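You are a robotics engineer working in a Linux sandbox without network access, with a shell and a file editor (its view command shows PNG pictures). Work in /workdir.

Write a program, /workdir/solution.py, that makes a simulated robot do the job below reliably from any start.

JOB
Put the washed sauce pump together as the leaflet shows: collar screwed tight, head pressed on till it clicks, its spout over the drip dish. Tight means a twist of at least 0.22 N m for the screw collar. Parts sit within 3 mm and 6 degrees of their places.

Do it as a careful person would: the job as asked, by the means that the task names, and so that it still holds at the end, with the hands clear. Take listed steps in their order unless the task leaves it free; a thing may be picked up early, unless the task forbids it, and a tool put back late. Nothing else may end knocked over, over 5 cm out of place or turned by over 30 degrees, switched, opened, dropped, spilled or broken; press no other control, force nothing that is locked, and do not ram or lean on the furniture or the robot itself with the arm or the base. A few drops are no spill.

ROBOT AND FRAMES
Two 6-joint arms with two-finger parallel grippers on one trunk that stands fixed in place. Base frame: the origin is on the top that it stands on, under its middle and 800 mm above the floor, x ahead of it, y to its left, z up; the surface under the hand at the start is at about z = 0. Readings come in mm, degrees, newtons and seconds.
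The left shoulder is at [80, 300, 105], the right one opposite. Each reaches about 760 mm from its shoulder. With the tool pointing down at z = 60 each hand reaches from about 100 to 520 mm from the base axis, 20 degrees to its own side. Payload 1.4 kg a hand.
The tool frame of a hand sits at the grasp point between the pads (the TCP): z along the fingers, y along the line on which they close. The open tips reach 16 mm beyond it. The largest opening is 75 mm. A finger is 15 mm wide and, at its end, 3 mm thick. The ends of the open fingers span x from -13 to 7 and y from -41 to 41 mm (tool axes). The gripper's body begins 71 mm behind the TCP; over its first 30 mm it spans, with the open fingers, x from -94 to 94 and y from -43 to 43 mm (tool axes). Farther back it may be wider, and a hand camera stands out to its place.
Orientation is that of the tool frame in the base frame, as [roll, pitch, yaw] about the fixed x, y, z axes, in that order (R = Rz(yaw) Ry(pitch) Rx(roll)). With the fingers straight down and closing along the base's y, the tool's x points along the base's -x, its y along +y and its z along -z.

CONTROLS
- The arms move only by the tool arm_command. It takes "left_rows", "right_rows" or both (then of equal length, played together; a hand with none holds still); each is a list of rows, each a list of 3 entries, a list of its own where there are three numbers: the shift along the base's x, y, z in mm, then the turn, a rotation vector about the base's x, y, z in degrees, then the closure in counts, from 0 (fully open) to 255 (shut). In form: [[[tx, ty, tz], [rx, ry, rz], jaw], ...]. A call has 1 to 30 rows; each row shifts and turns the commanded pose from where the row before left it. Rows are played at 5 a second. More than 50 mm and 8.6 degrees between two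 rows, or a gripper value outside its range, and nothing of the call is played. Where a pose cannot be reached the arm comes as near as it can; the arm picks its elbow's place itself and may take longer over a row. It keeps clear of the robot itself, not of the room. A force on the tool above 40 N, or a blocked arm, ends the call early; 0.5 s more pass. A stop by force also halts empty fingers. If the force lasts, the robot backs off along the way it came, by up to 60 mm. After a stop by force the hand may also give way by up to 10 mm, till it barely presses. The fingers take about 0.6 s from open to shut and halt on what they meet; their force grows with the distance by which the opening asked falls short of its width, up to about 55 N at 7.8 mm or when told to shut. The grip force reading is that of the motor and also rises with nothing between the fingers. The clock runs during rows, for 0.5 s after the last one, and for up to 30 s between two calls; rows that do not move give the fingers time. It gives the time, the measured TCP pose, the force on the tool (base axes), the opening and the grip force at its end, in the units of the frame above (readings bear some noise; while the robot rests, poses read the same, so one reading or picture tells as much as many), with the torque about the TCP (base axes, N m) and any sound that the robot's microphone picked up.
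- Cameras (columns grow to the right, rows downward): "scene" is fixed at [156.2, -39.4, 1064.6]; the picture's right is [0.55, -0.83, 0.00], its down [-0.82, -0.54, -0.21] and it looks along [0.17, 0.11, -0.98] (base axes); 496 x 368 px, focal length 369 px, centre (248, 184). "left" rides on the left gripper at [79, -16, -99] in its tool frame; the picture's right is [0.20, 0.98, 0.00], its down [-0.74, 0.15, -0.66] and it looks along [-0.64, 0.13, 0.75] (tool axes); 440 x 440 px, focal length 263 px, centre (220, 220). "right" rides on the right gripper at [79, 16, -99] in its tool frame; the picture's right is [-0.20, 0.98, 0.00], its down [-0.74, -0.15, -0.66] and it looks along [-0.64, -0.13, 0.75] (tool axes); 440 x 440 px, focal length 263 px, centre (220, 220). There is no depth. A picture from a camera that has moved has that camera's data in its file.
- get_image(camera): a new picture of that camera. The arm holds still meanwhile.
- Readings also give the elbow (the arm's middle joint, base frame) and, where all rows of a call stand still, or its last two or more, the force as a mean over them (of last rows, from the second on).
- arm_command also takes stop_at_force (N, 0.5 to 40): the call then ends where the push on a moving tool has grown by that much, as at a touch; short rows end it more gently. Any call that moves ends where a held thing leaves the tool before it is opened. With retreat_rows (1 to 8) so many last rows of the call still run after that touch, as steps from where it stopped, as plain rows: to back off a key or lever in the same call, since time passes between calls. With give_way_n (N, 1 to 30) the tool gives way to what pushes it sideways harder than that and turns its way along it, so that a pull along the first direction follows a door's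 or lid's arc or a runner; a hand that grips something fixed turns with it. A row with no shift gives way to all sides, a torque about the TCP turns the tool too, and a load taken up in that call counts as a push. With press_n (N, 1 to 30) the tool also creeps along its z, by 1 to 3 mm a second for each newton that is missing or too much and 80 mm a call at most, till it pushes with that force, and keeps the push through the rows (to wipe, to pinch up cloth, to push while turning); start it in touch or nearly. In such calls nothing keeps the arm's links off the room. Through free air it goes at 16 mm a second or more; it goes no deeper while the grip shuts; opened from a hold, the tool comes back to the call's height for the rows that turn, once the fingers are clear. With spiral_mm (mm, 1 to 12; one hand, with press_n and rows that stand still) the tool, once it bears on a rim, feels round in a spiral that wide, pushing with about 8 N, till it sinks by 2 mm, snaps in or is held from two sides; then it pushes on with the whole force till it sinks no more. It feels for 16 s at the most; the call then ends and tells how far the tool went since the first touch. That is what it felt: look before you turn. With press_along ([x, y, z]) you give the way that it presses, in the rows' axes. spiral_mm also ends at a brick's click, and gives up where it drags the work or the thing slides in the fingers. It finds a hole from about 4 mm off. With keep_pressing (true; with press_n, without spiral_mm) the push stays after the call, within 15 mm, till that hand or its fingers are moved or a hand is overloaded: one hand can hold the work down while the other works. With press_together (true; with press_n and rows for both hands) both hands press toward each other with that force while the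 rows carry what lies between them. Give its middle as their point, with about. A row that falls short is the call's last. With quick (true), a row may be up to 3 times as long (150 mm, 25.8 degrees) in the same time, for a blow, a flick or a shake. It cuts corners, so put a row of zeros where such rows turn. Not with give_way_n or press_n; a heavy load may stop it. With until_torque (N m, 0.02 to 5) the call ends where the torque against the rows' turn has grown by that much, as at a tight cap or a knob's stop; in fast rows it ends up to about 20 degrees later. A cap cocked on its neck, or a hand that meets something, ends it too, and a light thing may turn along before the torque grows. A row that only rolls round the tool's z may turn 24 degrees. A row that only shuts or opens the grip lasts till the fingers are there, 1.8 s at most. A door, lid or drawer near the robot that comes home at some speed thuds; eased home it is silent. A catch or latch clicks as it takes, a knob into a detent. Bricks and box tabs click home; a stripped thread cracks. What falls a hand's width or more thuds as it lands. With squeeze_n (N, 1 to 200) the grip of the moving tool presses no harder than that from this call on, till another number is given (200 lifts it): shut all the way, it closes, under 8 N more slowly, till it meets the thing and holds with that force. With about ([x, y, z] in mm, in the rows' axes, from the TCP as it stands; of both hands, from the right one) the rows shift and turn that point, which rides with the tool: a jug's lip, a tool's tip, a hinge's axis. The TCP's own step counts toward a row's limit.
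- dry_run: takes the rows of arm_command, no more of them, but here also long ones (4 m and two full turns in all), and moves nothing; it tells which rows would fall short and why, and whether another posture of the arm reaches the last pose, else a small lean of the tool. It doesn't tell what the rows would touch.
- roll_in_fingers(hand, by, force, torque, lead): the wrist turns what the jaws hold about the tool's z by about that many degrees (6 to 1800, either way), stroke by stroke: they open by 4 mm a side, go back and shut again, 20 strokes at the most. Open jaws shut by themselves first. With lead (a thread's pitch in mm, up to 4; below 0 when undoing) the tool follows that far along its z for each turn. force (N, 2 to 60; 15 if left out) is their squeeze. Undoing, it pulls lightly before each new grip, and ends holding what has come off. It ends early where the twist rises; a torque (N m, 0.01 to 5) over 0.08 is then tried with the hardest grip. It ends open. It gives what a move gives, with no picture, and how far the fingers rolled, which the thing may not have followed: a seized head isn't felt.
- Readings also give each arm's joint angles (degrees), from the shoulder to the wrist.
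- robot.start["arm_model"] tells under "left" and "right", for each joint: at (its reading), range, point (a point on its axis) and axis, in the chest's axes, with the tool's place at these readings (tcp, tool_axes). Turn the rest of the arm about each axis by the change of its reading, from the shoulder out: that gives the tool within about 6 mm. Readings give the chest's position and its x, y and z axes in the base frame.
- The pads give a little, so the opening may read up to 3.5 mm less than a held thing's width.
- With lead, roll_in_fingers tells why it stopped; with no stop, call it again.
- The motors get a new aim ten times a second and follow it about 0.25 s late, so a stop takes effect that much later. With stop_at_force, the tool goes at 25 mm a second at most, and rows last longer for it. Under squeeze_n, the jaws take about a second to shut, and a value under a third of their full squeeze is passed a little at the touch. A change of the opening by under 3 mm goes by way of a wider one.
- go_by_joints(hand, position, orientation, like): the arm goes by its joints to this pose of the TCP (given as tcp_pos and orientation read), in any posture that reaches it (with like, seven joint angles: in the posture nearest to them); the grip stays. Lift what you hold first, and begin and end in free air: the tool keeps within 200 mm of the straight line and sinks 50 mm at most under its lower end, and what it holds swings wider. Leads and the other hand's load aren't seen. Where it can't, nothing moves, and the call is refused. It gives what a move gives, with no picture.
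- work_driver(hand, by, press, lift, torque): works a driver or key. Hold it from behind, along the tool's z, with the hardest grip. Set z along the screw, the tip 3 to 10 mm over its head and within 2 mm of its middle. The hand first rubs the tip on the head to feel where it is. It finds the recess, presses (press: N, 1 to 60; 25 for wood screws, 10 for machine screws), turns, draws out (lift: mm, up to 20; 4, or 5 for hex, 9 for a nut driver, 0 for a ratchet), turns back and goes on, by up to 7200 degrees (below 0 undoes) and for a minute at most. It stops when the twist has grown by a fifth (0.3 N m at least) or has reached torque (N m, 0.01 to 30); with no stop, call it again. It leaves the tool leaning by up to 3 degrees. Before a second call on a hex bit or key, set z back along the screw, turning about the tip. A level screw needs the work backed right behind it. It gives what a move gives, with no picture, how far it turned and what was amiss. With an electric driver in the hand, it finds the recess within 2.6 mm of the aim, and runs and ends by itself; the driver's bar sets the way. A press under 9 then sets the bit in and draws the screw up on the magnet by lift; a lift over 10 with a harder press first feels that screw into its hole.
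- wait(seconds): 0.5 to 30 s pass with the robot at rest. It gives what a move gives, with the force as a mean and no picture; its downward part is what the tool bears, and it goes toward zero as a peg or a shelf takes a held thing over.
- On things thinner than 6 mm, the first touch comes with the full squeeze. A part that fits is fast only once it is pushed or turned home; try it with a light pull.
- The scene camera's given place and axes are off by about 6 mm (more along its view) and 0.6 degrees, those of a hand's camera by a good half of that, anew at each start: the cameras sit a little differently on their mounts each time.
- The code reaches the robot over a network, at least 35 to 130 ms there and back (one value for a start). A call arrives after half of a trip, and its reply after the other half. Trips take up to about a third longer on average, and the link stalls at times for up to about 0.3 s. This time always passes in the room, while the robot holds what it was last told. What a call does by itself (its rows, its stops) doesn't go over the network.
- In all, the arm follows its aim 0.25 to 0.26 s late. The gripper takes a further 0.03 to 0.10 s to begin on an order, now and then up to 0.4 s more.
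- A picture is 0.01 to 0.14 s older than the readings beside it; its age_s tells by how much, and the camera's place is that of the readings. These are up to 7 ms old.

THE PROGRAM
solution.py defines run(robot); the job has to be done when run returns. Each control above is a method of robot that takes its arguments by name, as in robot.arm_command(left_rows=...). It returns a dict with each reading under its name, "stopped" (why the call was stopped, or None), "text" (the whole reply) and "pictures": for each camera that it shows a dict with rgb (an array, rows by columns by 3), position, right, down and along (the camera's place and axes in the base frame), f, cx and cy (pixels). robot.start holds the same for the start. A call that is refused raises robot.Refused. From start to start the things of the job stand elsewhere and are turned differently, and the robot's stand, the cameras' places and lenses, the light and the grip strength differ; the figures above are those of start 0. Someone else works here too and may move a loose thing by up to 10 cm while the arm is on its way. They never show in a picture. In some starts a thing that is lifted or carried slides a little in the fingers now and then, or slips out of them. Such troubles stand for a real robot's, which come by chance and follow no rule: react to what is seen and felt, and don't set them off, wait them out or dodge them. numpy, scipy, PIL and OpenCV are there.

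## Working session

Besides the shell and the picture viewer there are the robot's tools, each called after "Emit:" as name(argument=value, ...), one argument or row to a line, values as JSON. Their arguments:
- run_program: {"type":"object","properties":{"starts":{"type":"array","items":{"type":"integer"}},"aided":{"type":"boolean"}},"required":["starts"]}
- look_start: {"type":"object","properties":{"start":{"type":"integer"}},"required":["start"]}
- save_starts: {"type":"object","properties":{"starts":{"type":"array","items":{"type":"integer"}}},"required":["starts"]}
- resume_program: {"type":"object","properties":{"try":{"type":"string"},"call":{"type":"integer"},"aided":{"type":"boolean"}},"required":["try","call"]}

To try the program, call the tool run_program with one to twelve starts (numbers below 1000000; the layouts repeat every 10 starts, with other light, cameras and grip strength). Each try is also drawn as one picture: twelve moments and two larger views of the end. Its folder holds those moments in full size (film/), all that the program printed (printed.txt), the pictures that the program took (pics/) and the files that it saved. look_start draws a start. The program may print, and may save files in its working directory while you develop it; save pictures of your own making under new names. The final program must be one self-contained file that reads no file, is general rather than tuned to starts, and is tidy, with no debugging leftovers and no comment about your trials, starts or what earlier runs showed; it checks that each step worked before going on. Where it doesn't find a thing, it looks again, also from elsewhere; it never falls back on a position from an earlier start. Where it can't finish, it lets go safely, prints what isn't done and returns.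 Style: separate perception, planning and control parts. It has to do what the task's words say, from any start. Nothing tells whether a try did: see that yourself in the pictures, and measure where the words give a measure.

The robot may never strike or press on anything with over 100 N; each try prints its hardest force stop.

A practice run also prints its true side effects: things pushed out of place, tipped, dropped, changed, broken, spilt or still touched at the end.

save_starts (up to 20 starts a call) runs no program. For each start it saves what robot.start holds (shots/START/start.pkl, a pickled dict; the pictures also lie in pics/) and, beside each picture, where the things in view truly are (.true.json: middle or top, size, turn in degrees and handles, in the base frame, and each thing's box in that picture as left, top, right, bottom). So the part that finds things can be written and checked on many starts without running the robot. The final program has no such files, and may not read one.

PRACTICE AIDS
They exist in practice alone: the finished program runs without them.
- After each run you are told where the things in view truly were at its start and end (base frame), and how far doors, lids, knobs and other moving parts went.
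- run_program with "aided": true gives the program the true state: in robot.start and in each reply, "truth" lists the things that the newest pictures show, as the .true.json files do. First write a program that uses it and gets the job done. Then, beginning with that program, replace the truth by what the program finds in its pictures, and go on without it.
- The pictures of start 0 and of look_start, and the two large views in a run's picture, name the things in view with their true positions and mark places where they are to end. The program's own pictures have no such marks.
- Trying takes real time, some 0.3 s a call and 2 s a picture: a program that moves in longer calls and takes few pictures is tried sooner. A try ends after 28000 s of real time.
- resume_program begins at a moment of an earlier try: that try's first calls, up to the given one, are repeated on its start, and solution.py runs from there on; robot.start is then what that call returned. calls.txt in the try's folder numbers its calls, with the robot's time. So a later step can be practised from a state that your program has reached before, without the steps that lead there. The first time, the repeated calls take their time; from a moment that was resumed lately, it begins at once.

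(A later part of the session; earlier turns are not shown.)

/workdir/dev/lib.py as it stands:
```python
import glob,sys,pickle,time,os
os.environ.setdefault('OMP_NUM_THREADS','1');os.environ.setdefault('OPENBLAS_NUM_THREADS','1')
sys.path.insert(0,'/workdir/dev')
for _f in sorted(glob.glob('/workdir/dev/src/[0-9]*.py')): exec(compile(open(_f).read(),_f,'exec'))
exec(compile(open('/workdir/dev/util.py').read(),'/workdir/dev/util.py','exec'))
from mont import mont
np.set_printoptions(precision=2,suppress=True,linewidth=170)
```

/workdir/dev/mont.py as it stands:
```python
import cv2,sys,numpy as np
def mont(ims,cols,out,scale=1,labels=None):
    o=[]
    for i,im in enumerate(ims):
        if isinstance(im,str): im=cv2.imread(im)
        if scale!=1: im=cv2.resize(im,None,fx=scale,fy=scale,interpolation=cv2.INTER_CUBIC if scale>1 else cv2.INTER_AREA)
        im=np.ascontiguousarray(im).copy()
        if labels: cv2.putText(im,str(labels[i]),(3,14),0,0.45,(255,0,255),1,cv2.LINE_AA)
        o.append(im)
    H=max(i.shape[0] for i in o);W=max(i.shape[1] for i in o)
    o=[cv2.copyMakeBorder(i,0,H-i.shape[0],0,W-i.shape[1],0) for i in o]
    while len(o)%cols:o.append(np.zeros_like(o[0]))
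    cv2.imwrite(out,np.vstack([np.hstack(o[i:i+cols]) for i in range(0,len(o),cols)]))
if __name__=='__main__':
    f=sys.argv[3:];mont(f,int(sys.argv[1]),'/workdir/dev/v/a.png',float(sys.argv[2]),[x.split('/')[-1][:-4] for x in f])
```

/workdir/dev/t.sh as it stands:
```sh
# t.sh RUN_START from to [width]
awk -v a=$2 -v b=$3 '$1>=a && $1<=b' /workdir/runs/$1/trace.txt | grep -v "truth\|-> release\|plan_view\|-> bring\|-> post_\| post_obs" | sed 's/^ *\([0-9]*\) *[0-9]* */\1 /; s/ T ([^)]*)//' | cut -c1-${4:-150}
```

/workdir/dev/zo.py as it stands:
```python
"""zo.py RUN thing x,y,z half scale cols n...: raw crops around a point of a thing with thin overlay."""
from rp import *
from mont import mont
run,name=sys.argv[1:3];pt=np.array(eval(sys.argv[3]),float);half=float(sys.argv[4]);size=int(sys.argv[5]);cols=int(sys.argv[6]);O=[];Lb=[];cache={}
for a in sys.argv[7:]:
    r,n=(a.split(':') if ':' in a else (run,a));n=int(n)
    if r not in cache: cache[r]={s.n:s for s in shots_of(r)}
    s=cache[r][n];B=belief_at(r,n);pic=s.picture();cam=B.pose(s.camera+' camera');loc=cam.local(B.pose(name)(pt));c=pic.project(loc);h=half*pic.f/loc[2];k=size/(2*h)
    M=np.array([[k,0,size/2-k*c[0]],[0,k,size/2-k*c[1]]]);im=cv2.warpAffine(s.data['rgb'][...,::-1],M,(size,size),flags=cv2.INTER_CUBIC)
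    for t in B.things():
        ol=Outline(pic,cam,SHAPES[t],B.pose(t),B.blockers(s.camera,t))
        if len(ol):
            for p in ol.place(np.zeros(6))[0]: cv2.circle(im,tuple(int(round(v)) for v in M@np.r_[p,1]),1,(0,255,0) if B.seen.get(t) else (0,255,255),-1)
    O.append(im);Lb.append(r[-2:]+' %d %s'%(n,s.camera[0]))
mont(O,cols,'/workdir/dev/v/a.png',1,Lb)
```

View /workdir/dev/v/a.png

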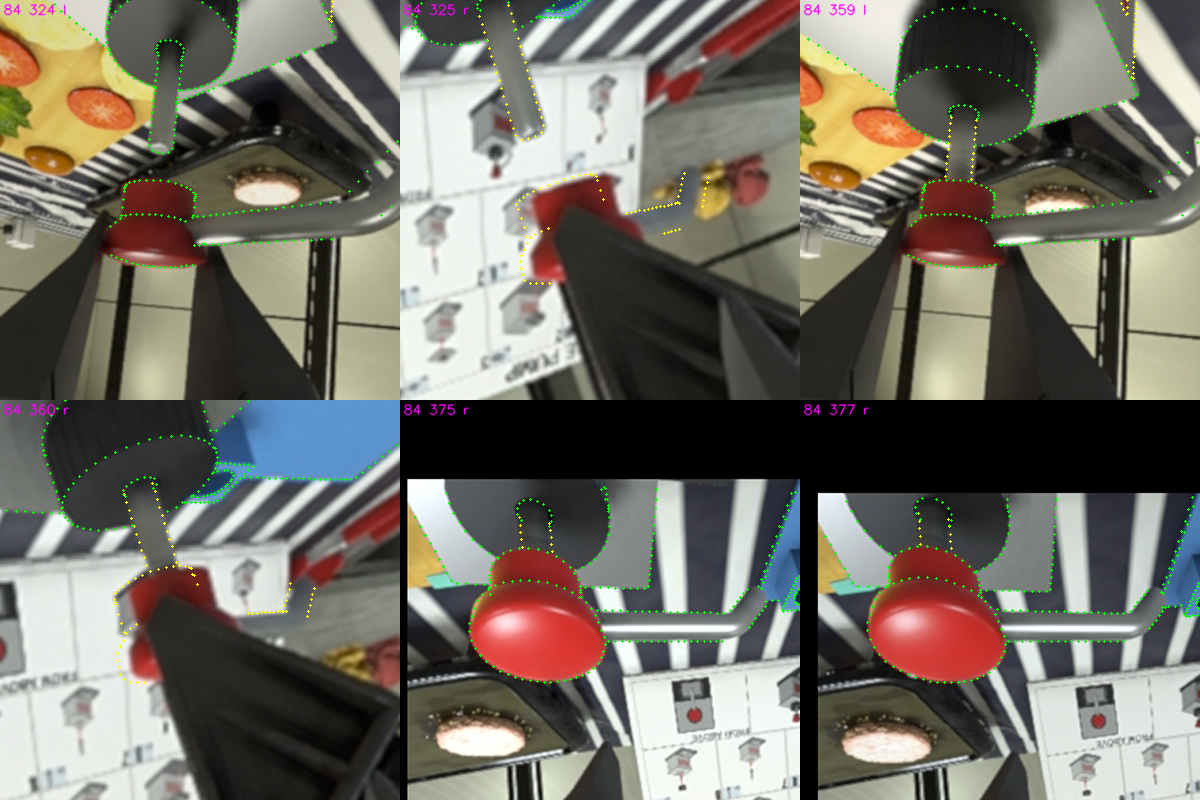

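```bash
cd /workdir/dev; for s in 80 81 82 83 85 86 87 88 89; do echo == $s; grep -n " insert head" -A400 ../runs/027_start$s/trace.txt | grep -e "-> sink\|-> press_head\|-> straighten\|take head\|UPSET head\|!!" | cut -d- -f2- | sed 's/  */ /g' | cut -c1-90; grep "truth head" ../runs/027_start$s/trace.txt | tail -1 | cut -c10-; done
```

```text
== 80
310 676 -> sink True head@(0.9 1.3 8.4)(0.5 -0.5)-0 
316 688 -> press_head None head@(-0.1 1.2 0.5)(-0.2 0.5)0 
322 693 -> straighten None head@(0.9 0.4 2.2)(3.4 -1.4)-0 
  truth head [312.0, -151.0, 216.0] -97.0 3 belief off (-4.0 1.7 1.0) rel (1.4 32.6 153.7)(2.3 -0.2)1
== 81
348 766 UPSET head (2.0 0.0 -1.9) (0.0 5.1 0.0)
351 775 -> sink True head@(0.9 1.3 8.7)(0.2 -0.8)0 
356 787 UPSET head (-2.3 0.0 1.9) (-0.2 -5.7 0.1)
357 787 -> press_head None head@(1.0 1.3 0.4)(4.0 -2.5)1 
360 789 UPSET head (2.6 0.0 -2.9) (0.0 5.4 0.0)
362 792 UPSET head (-2.8 0.1 2.6) (-0.2 -5.8 0.1)
363 792 UPSET head (1.3 -0.0 -1.5) (0.0 4.7 0.0)
363 792 -> straighten None head@(-0.6 0.6 0.7)(-2.1 1.0)0 
366 799 UPSET head (0.9 1.8 -0.2) (7.8 -3.1 -0.1)
  truth head [232.0, -118.0, 214.0] 21.0 5 belief off (-5.2 -0.0 0.0) rel (0.1 32.8 152.7)(5.8 -2.4)-2
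== 82
346 748 -> sink True head@(0.1 2.0 8.9)(0.6 0.8)-0 
352 759 -> press_head None head@(0.4 -0.8 0.2)(-0.7 -0.6)-0 
352 759 -> straighten None head@(1.4 1.3 1.8)(-0.7 -0.6)-0 
  truth head [339.0, -131.0, 219.0] -129.0 4 belief off (-5.1 1.5 0.3) rel (1.7 33.7 153.3)(-0.5 0.3)-2
== 83
325 704 !! Stopped stopped in row 9 (right hand): the held thing left the tool; the comman
325 704 !! Stopped stopped in row 9 (right hand): the held thing left the tool; the comman
325 704 !! Stopped stopped in row 9 (right hand): the held thing left the tool; the comman
343 737 take head left m4.4 w10 b12 lean10
353 788 UPSET head (-0.2 0.2 0.6) (0.1 -0.0 0.6)
353 788 take head right m1.5 w39 b4 lean-30
363 810 !! NoWay the head cannot be put in place as it is held
363 810 !! NoWay the head cannot be put in place as it is held
363 810 !! NoWay the head cannot be put in place as it is held
367 823 UPSET head (-0.6 0.2 0.8) (-0.2 -3.8 0.2)
372 834 -> sink False head@(3.0 2.3 1.0)(1.1 -1.4)-0 
375 840 take head left m15.2 w39 b4 lean-24
391 882 -> sink True head@(0.9 -1.7 0.6)(-0.4 -0.4)-0 
394 888 take head right m13.0 w39 b4 lean-30
399 902 UPSET head (2.2 1.2 -0.2) (-0.1 -0.0 -1.3)
403 911 !! Stopped stopped in row 11 (right hand): the held thing left the tool; the comma
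403 911 !! Stopped stopped in row 11 (right hand): the held thing left the tool; the comma
421 953 take head right m10.5 w39 b4 lean-36
429 996 UPSET head (-1.5 -0.8 0.7) (0.7 -3.5 -1.1)
441 1019 -> sink False head@(0.4 2.9 11.0)(1.7 -1.0)0 
444 1022 UPSET head (2.7 0.0 -2.8) (0.5 1.8 0.8)
446 1025 UPSET head (-2.1 0.1 2.2) (0.0 -0.7 0.1)
450 1034 -> sink True head@(0.8 2.4 8.5)(0.6 -0.5)0 
456 1045 -> press_head None head@(-0.3 -0.5 0.6)(-0.6 0.3)-0 
456 1045 -> straighten None head@(-0.4 -0.0 1.0)(-0.6 0.3)-0 
  truth head [355.0, -122.0, 219.0] -23.0 3 belief off (-1.0 -1.3 -0.3) rel (0.1 31.6 152.0)(-1.7 0.5)1
== 85
339 727 -> sink True head@(1.6 1.7 8.4)(0.7 -0.7)0 
345 738 -> press_head None head@(0.4 0.5 -0.3)(1.0 2.4)0 
345 738 -> straighten None head@(1.3 1.6 0.0)(1.0 2.4)0 
  truth head [325.0, -223.0, 215.0] -26.0 6 belief off (2.8 -0.7 -1.2) rel (1.5 32.7 151.5)(1.7 2.0)1
== 86
349 750 -> sink True head@(-0.6 0.8 9.0)(0.7 0.5)-0 
354 761 UPSET head (-1.6 -0.1 2.6) (1.5 -1.0 2.1)
355 761 -> press_head None head@(0.0 -0.3 0.5)(-0.6 0.3)-2 
357 764 UPSET head (-0.6 -0.1 0.9) (0.3 0.1 0.1)
358 764 -> straighten None head@(-0.2 -0.5 1.6)(1.4 1.4)1 
  truth head [251.0, -130.0, 218.0] -90.0 2 belief off (-2.2 -0.8 -0.1) rel (-1.4 31.7 153.0)(-0.0 0.5)0
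== 87
331 706 -> sink True head@(-0.6 1.5 8.8)(0.4 1.0)-0 
337 717 -> press_head None head@(0.4 -0.2 0.3)(0.0 -0.7)-0 
340 720 -> straighten None head@(0.4 0.7 2.2)(1.5 -1.5)-0 
  truth head [337.0, -174.0, 219.0] -142.0 4 belief off (2.1 4.9 -1.0) rel (1.3 33.5 152.8)(0.7 -0.8)-1
== 88
349 814 -> sink True head@(0.1 1.9 8.3)(0.7 0.1)0 
355 824 -> press_head None head@(-0.9 0.7 0.2)(-1.0 -0.5)0 
358 827 UPSET head (1.6 0.0 -0.4) (0.0 0.2 -0.0)
358 827 -> straighten None head@(0.9 0.5 -0.7)(0.9 -0.1)0 
362 833 UPSET head (0.8 -0.7 1.2) (2.6 -1.7 -0.7)
  truth head [250.0, -135.0, 216.0] -89.0 3 belief off (13.5 4.8 0.9) rel (0.0 31.0 152.8)(3.8 -2.6)-1
== 89
364 805 -> sink True head@(-1.7 0.8 8.0)(1.1 1.1)-0 
370 816 -> press_head None head@(0.1 -0.3 0.1)(0.2 -0.3)-0 
376 821 -> straighten None head@(0.7 -0.3 1.6)(0.8 0.2)0 
  truth head [230.0, -123.0, 219.0] -96.0 2 belief off (-7.1 0.2 -0.9) rel (0.0 31.7 153.0)(0.0 0.6)-0
```

```bash
cd /workdir/dev; sed -n 1,272p src/20_shapes.py
```

```text
# =====================================================================================
# Models of the things: edges that show in pictures, and solids that hide and collide
# =====================================================================================

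class Block:
    """The convex solid around some corners."""

    def __init__(self, corners):
        planes = np.unique(ConvexHull(corners).equations.round(6), axis=0)
        self.normals, self.offsets = planes[:, :3], planes[:, 3]
        self.cloud = np.array(corners, float)
        if len(corners) <= 16:
            self.cloud = np.unique((self.cloud[:, None] + self.cloud).reshape(-1, 3) / 2, axis=0)

    def distance(self, points):
        return (points @ self.normals.T + self.offsets).max(-1)

    def crossing(self, points, rays, margin):
        """Where rays from the points enter and leave the solid, in ray lengths."""
        rate = rays @ self.normals.T
        rate = np.where(np.abs(rate) < 1e-9, 1e-9, rate)
        t = (margin - points @ self.normals.T - self.offsets) / rate
        return np.where(rate < 0, t, -np.inf).max(-1), np.where(rate > 0, t, np.inf).min(-1)


class Drum:
    """An upright cylinder."""

    def __init__(self, radius, low, high, at):
        self.radius, self.low, self.high, self.at = radius, low, high, np.asarray(at, float)
        rim = radius * spin(2, rad(np.arange(0, 360, 30)))[:, :, 0] + (*at, 0)
        self.cloud = np.vstack([rim + z * UP for z in np.linspace(low, high, 2 + int((high - low) / 30))])

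    def distance(self, points):
        side = norm(points[..., :2] - self.at, axis=-1) - self.radius
        end = np.maximum(self.low - points[..., 2], points[..., 2] - self.high)
        return np.where((side > 0) & (end > 0), np.hypot(side, end), np.maximum(side, end))

    def crossing(self, points, rays, margin):
        rays = np.where(np.abs(rays) < 1e-9, 1e-9, rays)
        out = points[:, :2] - self.at
        a, b = (rays[:, :2] ** 2).sum(1), (out * rays[:, :2]).sum(1)
        root = np.sqrt(np.maximum(b * b - a * ((out ** 2).sum(1) - (self.radius + margin) ** 2), 0))
        ends = (np.array([[self.low - margin], [self.high + margin]]) - points[:, 2]) / rays[:, 2]
        return np.maximum((-b - root) / a, ends.min(0)), np.minimum((root - b) / a, ends.max(0))


class Shape:
    """A thing in its own frame, whose origin is the middle of its underside.

    An edge is its points, its directions, and whether the picture is brighter to its left.
    """

    def __init__(self):
        self.edges, self.tubes, self.bulges, self.wires, self.solids = [], [], [], [], []

    def line(self, a, b, step=3.0, bright_left=False):
        a, b = np.array(a, float), np.array(b, float)
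        count = max(2, round(norm(b - a) / step))
        self.edges.append((a + np.outer((np.arange(count) + 0.5) / count, b - a), np.tile(unit(b - a), (count, 1)),
                           bright_left))
        return self

    def rectangle(self, width, depth, z, at=(0, 0), trim=0.0, step=4.0, bright=None):
        """`bright` may name the side, "inside" or "outside", that is the brighter."""
        corners = [np.array([at[0] + x * width / 2, at[1] + y * depth / 2, z])
                   for x, y in ((1, 1), (-1, 1), (-1, -1), (1, -1))][::-1 if bright == "outside" else 1]
        for a, b in zip(corners, corners[1:] + corners[:1]):
            self.line(a + trim * unit(b - a), b - trim * unit(b - a), step, bright is not None)
        return self

    def ring(self, radius, z, at=(0, 0)):
        turns = spin(2, np.linspace(0, 2 * np.pi, int(np.clip(2.4 * radius, 16, 48)), endpoint=False))
        self.edges.append((radius * turns[:, :, 0] + (*at, z), turns[:, :, 1], False))
        return self

    def tube(self, a, b, radius, bright=False):
        self.tubes.append((np.array(a, float), np.array(b, float), radius, bright))
        return self

    def wire(self, path, radius):
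        self.wires.append((path, unit(np.gradient(path, axis=0)), radius))
        return self

    def bulge(self, *profile, core=(0, 0)):
        """A convex body whose skin lies, by (radius, height) pairs, round an axis or a rectangular core."""
        ring = spin(2, rad(np.arange(5, 360, 10)))[:, :, 0]
        self.bulges.append(np.vstack([radius * ring + np.sign(ring) * (*core, 0) + z * UP for radius, z in profile]))
        if not any(core):
            self.solids.append(Block(np.vstack([0.97 * radius * ring[::3] + z * UP for radius, z in profile])))
        return self

    def box(self, width, depth, low, high, at=(0, 0), chamfer=0.0):
        self.solids.append(Block([(at[0] + x * (width / 2 - cut), at[1] + y * (depth / 2 - chamfer + cut), z)
                                  for x in (1, -1) for y in (1, -1) for z in (low, high) for cut in {0, chamfer}]))
        return self

    def drum(self, radius, low, high, at=(0, 0)):
        self.solids.append(Drum(radius, low, high, at))
        return self

    def column(self, radius, low, high):
        return self.drum(radius, low, high).tube(low * UP, high * UP, radius)

    def pipe(self, a, b, radius):
        across = 0.65 * radius * np.array([(1, 1, 0), (1, -1, 0), (-1, 1, 0), (-1, -1, 0)])
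        across = across @ swing(UP, unit(np.subtract(b, a))).T
        self.solids.append(Block(np.vstack([a + across, b + across])))
        return self.tube(a, b, radius)

    def outline(self, eye):
        """Points on the edges as seen from `eye`, their directions, their edges, and which are bright to the left."""
        edges = [(points, along, bright and unit(eye - points[0])[2] > 0.5) for points, along, bright in self.edges]
        for a, b, radius, bright in self.tubes:
            along, count = unit(b - a), max(2, int(norm(b - a) / 2.5))
            out = eye - a - along * ((eye - a) @ along)
            near, middle = radius / norm(out), a + np.outer((np.arange(count) + 0.5) / count, b - a)
            for s in (1, -1) * int(near < 1):
                side = near * unit(out) + s * np.sqrt(1 - near ** 2) * np.cross(along, unit(out))
                edges.append((middle + radius * side, np.tile(s * along, (count, 1)), bright))
        for path, along, radius in self.wires:
            apart = np.abs(np.subtract.outer(range(len(path)), range(len(path)))) > 2
            for s in (1, -1):
                points = path + s * radius * unit(np.cross(along, eye - path))
                crossed = cdist(unit(points - eye), unit(path - eye)) * norm(eye - path.mean(0)) < 2 * radius
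                clear = ~(crossed & apart).any(1)
                edges.append((points[clear], along[clear], False))
        for skin in self.bulges:
            view = (skin - eye) @ swing(UP, unit(skin.mean(0) - eye))
            rim = ConvexHull(view[:, :2] / view[:, 2:]).vertices
            rim = np.r_[rim, rim[0]]
            way = np.cumsum(norm(np.diff(view[rim, :2], axis=0, prepend=view[rim[:1], :2]), axis=1))
            points = interp1d(way, skin[rim], axis=0)(np.linspace(0, way[-1], int(12 + way[-1] / 3), endpoint=False))
            edges.append((points, unit(np.roll(points, -1, 0) - np.roll(points, 1, 0)), False))
        points, tangents, bright = zip(*edges)
        owner = np.repeat(np.arange(len(edges)), list(map(len, points)))
        return np.vstack(points), np.vstack(tangents), owner, np.array(bright)[owner]

    def hides(self, points, eye, margin):
        hidden = np.zeros(len(points), bool)
        for solid in self.solids:
            enter, leave = solid.crossing(points, eye - points, margin)
            hidden |= (leave > np.maximum(enter, 0)) & (enter < 1)
        return hidden

    def distance(self, points):
        return np.min([solid.distance(points) for solid in self.solids], 0)

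    @cached_property
    def cloud(self):
        return np.vstack([solid.cloud for solid in self.solids])

    @cached_property
    def middle(self):
        return (self.cloud.min(0) + self.cloud.max(0)) / 2

    @cached_property
    def extent(self):
        return norm(self.cloud - self.middle, axis=1).max()


CLOTH_Z, BOARD_Z, BOARD_SIZE, HEAD_PEG = 48.0, 54.0, 250.0, (-98, -22, 16)
PAN_AT, PAN_TOP, POCKET_AT, PLATE_TOP = (0, 32.0), 100.0, (0, -52.4), 14.5
LABEL = np.array([(-40.2, -14, 42.3), (40.2, -14, 42.3), (40.2, -14, 80), (-40.2, -14, 80)])
LID_PLATE, NECK_TOP = 12.7, 29.0
BARREL_LENGTH, FLANGE, STEM_TOP, HEAD_MOUTH = 88.0, 3.0, 74.5, 4.6
COLLAR_TOP, COLLAR_HOLE, COLLAR_MOUTH = 19.6, 5.7, 19.9
SPOUT = np.vstack([np.linspace((0, -22, 21), (0, -67, 21), 10), np.linspace((0, -71, 17), (0, -82, 5), 4)])


def plate_shape():
    shape = Shape().box(BOARD_SIZE, BOARD_SIZE, 0, 6)
    return shape.rectangle(BOARD_SIZE, BOARD_SIZE, 6, step=7).rectangle(BOARD_SIZE, BOARD_SIZE, 0, step=9)


def board_shape():
    shape = plate_shape()
    shape.rectangle(41, 41, 36, (92, 85)).ring(14.2, 36, (92, 85)).box(41, 41, 6, 36, (92, 85))
    shape.drum(5.5, 6, 14, (35, -25)).drum(8.5, 6, 8, (92, -25)).box(8, 30, 6, 28, (-48, -22))
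    return shape.drum(11, 6, 19, HEAD_PEG[:2]).drum(4, 19, 31, HEAD_PEG[:2])


def stand_shape():
    shape = Shape().rectangle(111.7, 92, PAN_TOP, PAN_AT, 4, bright="inside")
    shape.rectangle(103.9, 84.2, PAN_TOP, PAN_AT, 2, bright="outside")
    shape.box(111.7, 92, 0, PAN_TOP, PAN_AT, 4).box(124, 167, 0, PLATE_TOP)
    shape.rectangle(124, 167, PLATE_TOP, trim=8, step=6).rectangle(72, 50, PLATE_TOP, POCKET_AT, 3)
    for a, b in zip(LABEL, np.roll(LABEL, 1, 0)):
        shape.line(a, b)
    for x in (-51.85, 51.85):
        for y in (PAN_AT[1] - 42, PAN_AT[1] + 42):
            shape.tube((x, y, PLATE_TOP), (x, y, PAN_TOP), 4)
    return shape


def coil_shape(phase):
    """The spring's wire, which shows from near by."""
    windings = np.linspace(0, 7, 170)
    heights = np.interp(windings, (0, 0.8, 6.2, 7), (0.6, 1.1, 38.9, 39.4))
    return Shape().wire(8.4 * spin(2, phase + 2 * np.pi * windings)[:, :, 0] + np.outer(heights, UP), 0.8)


def dish_shape():
    shape = Shape().box(67.6, 47.8, 2, 19, chamfer=5.5)
    shape.bulge((4.6, 0), (7.7, 3.3), (8, 20), (7.7, 20.7), (7, 21), core=(26.2, 16.4))
    for s in (1, -1):
        shape.tube((-26, 23.3 * s, 20), (26, 23.3 * s, 20), 0.85, bright=True)
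        shape.tube((33.2 * s, -16, 20), (33.2 * s, 16, 20), 0.85, bright=True)
    return shape


BOARD_PLATE = plate_shape()
SHAPES = {
    "board": board_shape(),
    "stand": stand_shape(),
    "dish": dish_shape(),
    "lid": Shape().rectangle(116, 96, LID_PLATE).box(116, 96, LID_PLATE - 3, LID_PLATE).box(102, 82, 0, LID_PLATE)
    .ring(19.4, NECK_TOP).ring(13.8, NECK_TOP).column(19.4, LID_PLATE, NECK_TOP),
    "barrel": Shape().ring(18.65, BARREL_LENGTH).ring(10.15, BARREL_LENGTH)
    .drum(18.65, BARREL_LENGTH - FLANGE, BARREL_LENGTH).drum(12, 0, 8).column(13.65, 8, BARREL_LENGTH - FLANGE),
    "ball": Shape().bulge(*[(7.05 * np.cos(a), 7 + 7.05 * np.sin(a)) for a in rad(np.arange(-80, 90, 20))]),
    "spring": Shape().ring(9.3, 39).ring(9.3, 1).column(9.3, 0, 39),
    "piston": Shape().bulge((4.85, 13), (4.85, STEM_TOP - 1.2), (4.1, STEM_TOP))
    .column(9.5, 0, 13).ring(9.5, 13).ring(9.5, 0),
    "collar": Shape().ring(26.15, COLLAR_TOP).ring(COLLAR_HOLE, COLLAR_TOP).ring(26.15, 0).ring(COLLAR_MOUTH, 0)
    .column(26.15, 0, COLLAR_TOP),
    "head": Shape().bulge((13.8, 16.9), (18.2, 21.5), (19.5, 27.9), (18.6, 30), (11, 32.3), (3, 33))
    .column(13.8, HEAD_MOUTH, 16.9).ring(13.8, HEAD_MOUTH)
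    .pipe((0, -17, 21), (0, -64.6, 21), 4.85).pipe((0, -70.1, 18.3), (0, -81.9, 5.4), 4.85),
}

CLOSE_UPS = {"spring": [coil_shape(phase) for phase in rad(np.arange(0, 360, 30))]}
RISER_EDGE = -134.0
RISER = Shape().box(700, 1600, -CLOTH_Z, 0, (RISER_EDGE - 6 + 350, 0))


def resting_on(name, *downs):
    """Poses of a part on the ground with one of these directions of its own down, and its middle over the origin."""
    turns = [swing(unit(np.array(down, float)), -UP) for down in downs]
    return [Pose(-np.r_[(R @ SHAPES[name].middle)[:2], (SHAPES[name].cloud @ R[2]).min()], R) for R in turns]


FALLEN = {name: resting_on(name, *downs) for name, downs in {
    "dish": [(0, 0.001, 1)], "barrel": [(1, 0, -0.06)], "spring": [(1, 0, 0)], "piston": [(1, 0, 0.07)],
    "collar": [(0, 0.001, 1), (1, 0, 0)],
    "head": [(0, -0.16, 1), (1, -0.11, -0.25), (-1, -0.11, -0.25), (1, -0.26, 0.28), (-1, -0.26, 0.28)]}.items()}


def finger_outline(gap):
    """The edges of both fingers, in the tool's frame."""
    corners = np.array([(-53, 1.7, -42), (-10.4, 0, 13.7), (7.3, 0, 18.6), (6.3, 2.9, 14.6), (7.3, 6.7, -11.5),
                        (8.4, 23.5, -55)]) + (0, gap / 2, 0)
    shape = Shape()
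    for side in (1, -1):
        ends = corners[0 if gap > 40 else 2:] * (1, side, 1)
        for a, b in zip(ends, ends[1:]):
            shape.line(a + 0.15 * (b - a), a + 0.85 * (b - a), 2.0)
    return shape


@lru_cache(maxsize=None)
def gripper_shape(gap):
    """The bulk of the gripper and its camera, in the tool's frame."""
    shape = Shape().box(110, gap + 50, -100, -56, (-40, 0)).drum(36, -210, -100, (-44, 0))
    levels = [(18, 5, 7.3, 1), (14, -10.4, 7.3, 3), (-11.5, -30, 7.5, 6.7), (-56, -63, 8.4, 23.5)]
    for side in (1, -1):
        for piece in (levels[:3], levels[2:]):
            shape.solids.append(Block([(x, side * (gap / 2 + y), z) for z, far, near, thick in piece
                                       for x in (far, near) for y in (0, thick)]))
    return shape
```

```bash
cd /workdir/dev; sh t.sh 027_start81 338 372 150 | grep -v " \. "; python3 zo.py 027_start81 head 0,-20,10 60 400 4 344 345 347 348 356 357 359 360
```

```text
339 lift head 45.00
340 -> lift None head 
341 look r head:0.68/106~(-0.8 0.2 1.0 1.6)
341 insert head
341 bring head stand (0.0 32.0 152.0)(0.0 0.0)0 13 0 1
344 look r boar:0.78/169 lid:0.83/41 head:0.58/106 pist:0.72/36 coll:0.81/72
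345 look l lid:0.81/32 head:0.76/46 pist:0.68/38 coll:0.82/57
345 enter head@(-0.3 -0.2 33.4)(-0.0 -0.0)0 13 0 [right,left]
345 align head@(-0.3 -0.2 33.4)(-0.0 -0.0)0 20.00 [right,left]
347 look r boar:0.75/160 lid:0.83/48 head:0.66/106 pist:0.65/37 coll:0.85/85
348 UPSET head (2.0 0.0 -1.9) (0.0 5.1 0.0)
348 look l lid:0.90/30 head:0.80/44~(2.3 -0.1 -2.1 5.3) pist:0.66/38 coll:0.75/57
350 -> align None head@(-0.9 -0.1 18.6)(-0.1 0.2)-0 
350 sink head@(-0.9 -0.1 18.6)(-0.1 0.2)-0 5 9
351 -> sink True head@(0.9 1.3 8.7)(0.2 -0.8)0 
351 -> enter None head@(0.9 1.3 8.7)(0.2 -0.8)0 
351 press_head head@(0.9 1.3 8.7)(0.2 -0.8)0 [right,left]
352 bear (-0.04 0.24 -4.99) => (1.00 0.10 -4.30) (-0.01 0.04 -0.03)
353 bear (-0.07 0.48 -9.99) => (-0.60 0.40 -8.20) (-0.06 0.04 -0.03)
354 bear (-0.10 0.68 -13.98) => (0.10 -0.00 -10.70) (0.02 0.01 -0.03)
356 UPSET head (-2.3 0.0 1.9) (-0.2 -5.7 0.1)
356 look r boar:0.68/100 stan:NO lid:0.74/53 head:0.77/105~(-2.6 -0.1 2.5 5.8) coll:0.60/95
357 look l lid:0.87/30 head:NO coll:0.67/58
357 -> press_head None head@(1.0 1.3 0.4)(4.0 -2.5)1 
357 straighten head@(1.0 1.3 0.4)(4.0 -2.5)1 [right,left]
359 look r boar:0.61/67 stan:NO lid:0.75/55 head:0.79/105 coll:0.67/94
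360 UPSET head (2.6 0.0 -2.9) (0.0 5.4 0.0)
360 look l lid:0.87/30 head:0.82/44~(2.9 -0.0 -3.1 5.6) pist:NO coll:0.75/57
362 UPSET head (-2.8 0.1 2.6) (-0.2 -5.8 0.1)
362 look r boar:0.76/113 stan:NO lid:0.78/54 head:0.74/105~(-3.1 0.0 3.3 5.8) pist:NO coll:0.78/95
363 UPSET head (1.3 -0.0 -1.5) (0.0 4.7 0.0)
363 look l lid:0.83/30 head:0.77/44~(2.8 -0.0 -2.8 6.0) coll:0.67/61
363 -> straighten None head@(-0.6 0.6 0.7)(-2.1 1.0)0 
363 release head@(-0.6 0.6 0.7)(-2.1 1.0)0
366 UPSET head (0.9 1.8 -0.2) (7.8 -3.1 -0.1)
366 look r boar:0.77/164 lid:0.94/53 head:0.73/114~(1.6 1.8 -0.5 9.1) pist:NO coll:0.78/95
367 look l lid:0.87/31 head:0.62/68~(-0.8 -1.0 0.4 0.6) coll:0.79/61
367 -> insert None head 
367 aim_spout
367 fit head
370 look r stan:0.82/34 lid:0.74/53 head:0.70/90~(-0.1 -0.6 0.1 2.8) dish:NO coll:0.63/35
370 -> inspect True 
370 finish
371 END cpu 155.468926751 MB 310
```

View /workdir/dev/v/a.png

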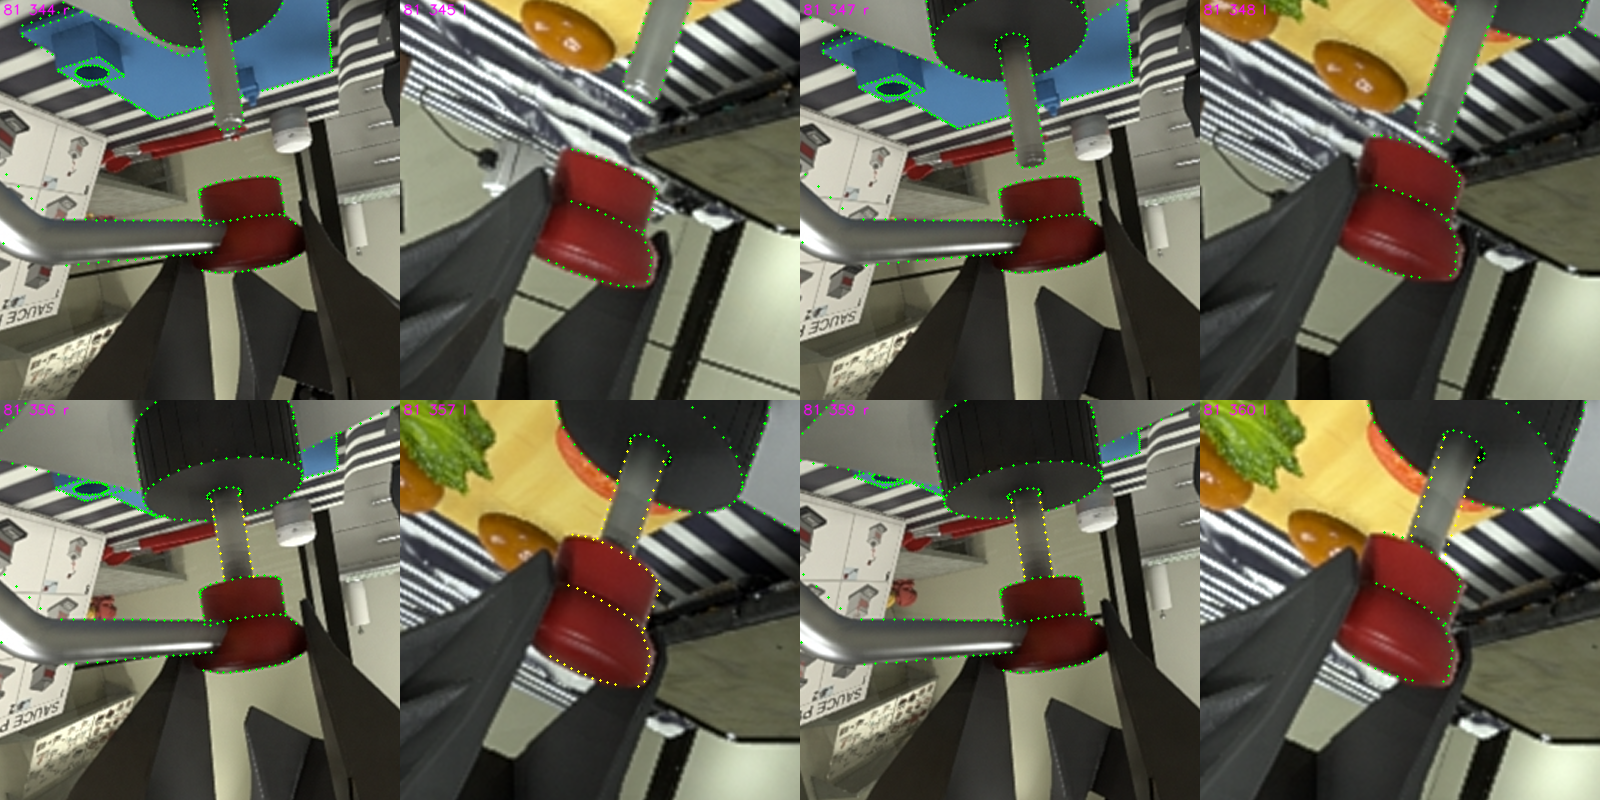

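```bash
cd /workdir/dev; cat pf.py | head -80; cat tp.py | head -20; for s in 80 81 82 83 84 85 86 87 88 89; do echo $s $(grep " release head" -A60 ../runs/027_start$s/trace.txt | grep "look" | awk '{print $1 $4}' | tr '\n' ' '); done
```

```text
"""Fits the parameters of a shape to close-ups by coordinate search."""
from cu import *
def score(V,s,sig=.6):
    t=[]
    for v in V:
        o=Outline(v['pic'],v['cam'],s,v['pose'],v['bl'])
        if len(o)<10: t.append(0);continue
        tw=np.zeros(6);root=np.linalg.cholesky(about(s,v['pose'],spread(1,1.2)))
        for _ in range(1):
            _,J,off,tr=o.edges(tw,2.0);w=tr/(1+(off/.7)**2)
            tw=root@np.linalg.solve(np.eye(6)+root.T@J.T@(J*w[:,None])@root,root.T@(J.T@(w*off)))
        t.append(((tr>0)*np.exp(-.5*((off-J@tw)/sig)**2)).mean())
    return np.mean(t)
def fit(V,make,P,free,steps=(.8,.4,.2),C=spread(1.5,2)):
    for st in steps:
        s=make(**P)
        for v in V: refit(v,s,C)
        best=score(V,s)
        for k in free:
            for d in (st,-st):
                while True:
                    Q=dict(P);Q[k]=round(P[k]+d*(free[k] if isinstance(free,dict) else 1),3);x=score(V,make(**Q))
                    if x<=best+1e-4: break
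                    best,P=x,Q
        print('%.3f sup %.2f'%(best,np.mean([v.get('sup',0) for v in V])),P,flush=True)
    return P
from lib import *
def tape(run):
    f=open(f'/workdir/runs/{run}/tape.pkl','rb');o=[]
    while True:
        try:o.append(pickle.load(f))
        except EOFError:return o
def commanded(T):
    """(index, hand, q_cmd, reply, kwargs) by summing the rows."""
    c={h:forward(h,read_joints(T[0][2],h)) for h in HANDS};o=[]
    for i,(n,k,r) in enumerate(T):
        for h in HANDS:
            if h+'_rows' in k:
                for t,w,j in k[h+'_rows']:c[h]=c[h].nudged(np.r_[t,rad(w)])
                if r['stopped'] or 'press_n' in k:c[h]=forward(h,read_joints(r,h))
                else:o.append((i,h,inverse(h,c[h])[0],r,k))
    return o
def jac(h,q):
    p,a,t=chain(h,q);return np.vstack([np.cross(a,t.p-p).T/1000,a.T])

def fmt(v,d=1): return '('+' '.join('%.*f'%(d,x) for x in np.ravel(v))+')'
80 325l 326r 329r
81 366r 367l 370r
82 355r 356l 359r
83 375r 378l 380l 384l 387l 394l 397r 399r 423r 425r 459r 460l 463r
84 369l 370r 375r 377r
85 348r 349l 352r
86 361r 362l 365r
87 343r 344l 347r
88 361r 362l 365r
89 379r 380l 383r
```

```bash
cd /workdir/dev; cat cu.py; python3 zo.py 027_start80 head 0,0,18 32 400 4 329 027_start81:370 027_start82:359 027_start83:463 027_start85:352 027_start86:365 027_start87:347 027_start88:365 027_start89:383 027_start89:380 027_start88:362 027_start82:356
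```

```text
"""Close-up data: beliefs saved by the wrapper with their raw pictures."""
from tp import *
_T={}
def frames(run):
    if run not in _T: _T[run]=tape(run)
    for f in sorted(glob.glob(f'/workdir/runs/{run}/ov/*.pkl')):
        n,cam=os.path.basename(f)[:-4].split('_');yield int(n),cam
def belief_at(run,n,cam):
    d=pickle.load(open(f'/workdir/runs/{run}/ov/%03d_{cam}.pkl'%n,'rb'));B=object.__new__(Belief);vars(B).update(d)
    B.value={k:Pose(*v) if isinstance(v,tuple) else v for k,v in d['value'].items()};m=max(s.stop for s in B.slot.values());B.P=np.zeros((m,m));return B
def picture_at(run,n,cam):
    if run not in _T: _T[run]=tape(run)
    rgb=cv2.imread(f'/workdir/runs/{run}/raw/%03d_{cam}.png'%n)[...,::-1].copy()
    return Picture(cam,_T[run][n][2]['pictures'][cam],rgb)
def closeups(runs,name,far=230,least=30,every=1):
    o=[]
    for run in runs:
        k=0
        for n,cam in frames(run):
            B=belief_at(run,n,cam)
            if cam=='scene' or name not in B.things(): continue
            c=B.pose(cam+' camera');p=B.pose(name);l=c.local(p(SHAPES[name].middle))
            if norm(l)>far or l[2]<30 or np.abs(l[:2]/l[2]).max()>1.0: continue
            k+=1
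            if k%every: continue
            pic=picture_at(run,n,cam);bl=B.blockers(cam,name)
            if len(Outline(pic,c,SHAPES[name],p,bl))>=least: o.append(dict(id=run[-2:]+'/%d'%n,pic=pic,cam=c,pose=p,bl=bl,B=B))
    return o
def about(shape,pose,C): A=carry_twist(-pose.R@shape.middle);return A@C@A.T
def refit(v,shape,C=spread(1.5,2),mid=None):
    o=Outline(v['pic'],v['cam'],shape,v['pose'],v['bl'])
    if len(o)<8: return None
    m=fit_outlines([o],about(mid or shape,v['pose'],C));v['pose']=v['pose'].nudged(m.twist);v['sup']=m.support;return m
def crop(v,shape,size=300,name=None,pad=1.15):
    o=Outline(v['pic'],v['cam'],shape,v['pose'],v['bl']);px=o.place(np.zeros(6))[0];_,_,off,tr=o.edges(np.zeros(6),1.5)
    c=(px.min(0)+px.max(0))/2;k=size/(pad*np.ptp(px,axis=0).max()+6);M=np.array([[-k,0,size/2+k*c[0]],[0,-k,size/2+k*c[1]]])
    im=cv2.warpAffine((255*(v['pic'].rgb[...,::-1]/255)**.7).astype(np.uint8),M,(size,size),flags=cv2.INTER_CUBIC)
    for p,g in zip(px@M[:,:2].T+M[:,2],(tr>0)&(abs(off)<.9)): cv2.circle(im,tuple(int(x*16) for x in p),18,(0,255,0) if g else (255,0,255),-1,cv2.LINE_AA,4)
    cv2.putText(im,v['id']+' %.2f'%v.get('sup',0),(3,14),0,.45,(0,255,255),1,cv2.LINE_AA);return im
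R010=['010_start%d'%s for s in (23,27,28,29)]
```

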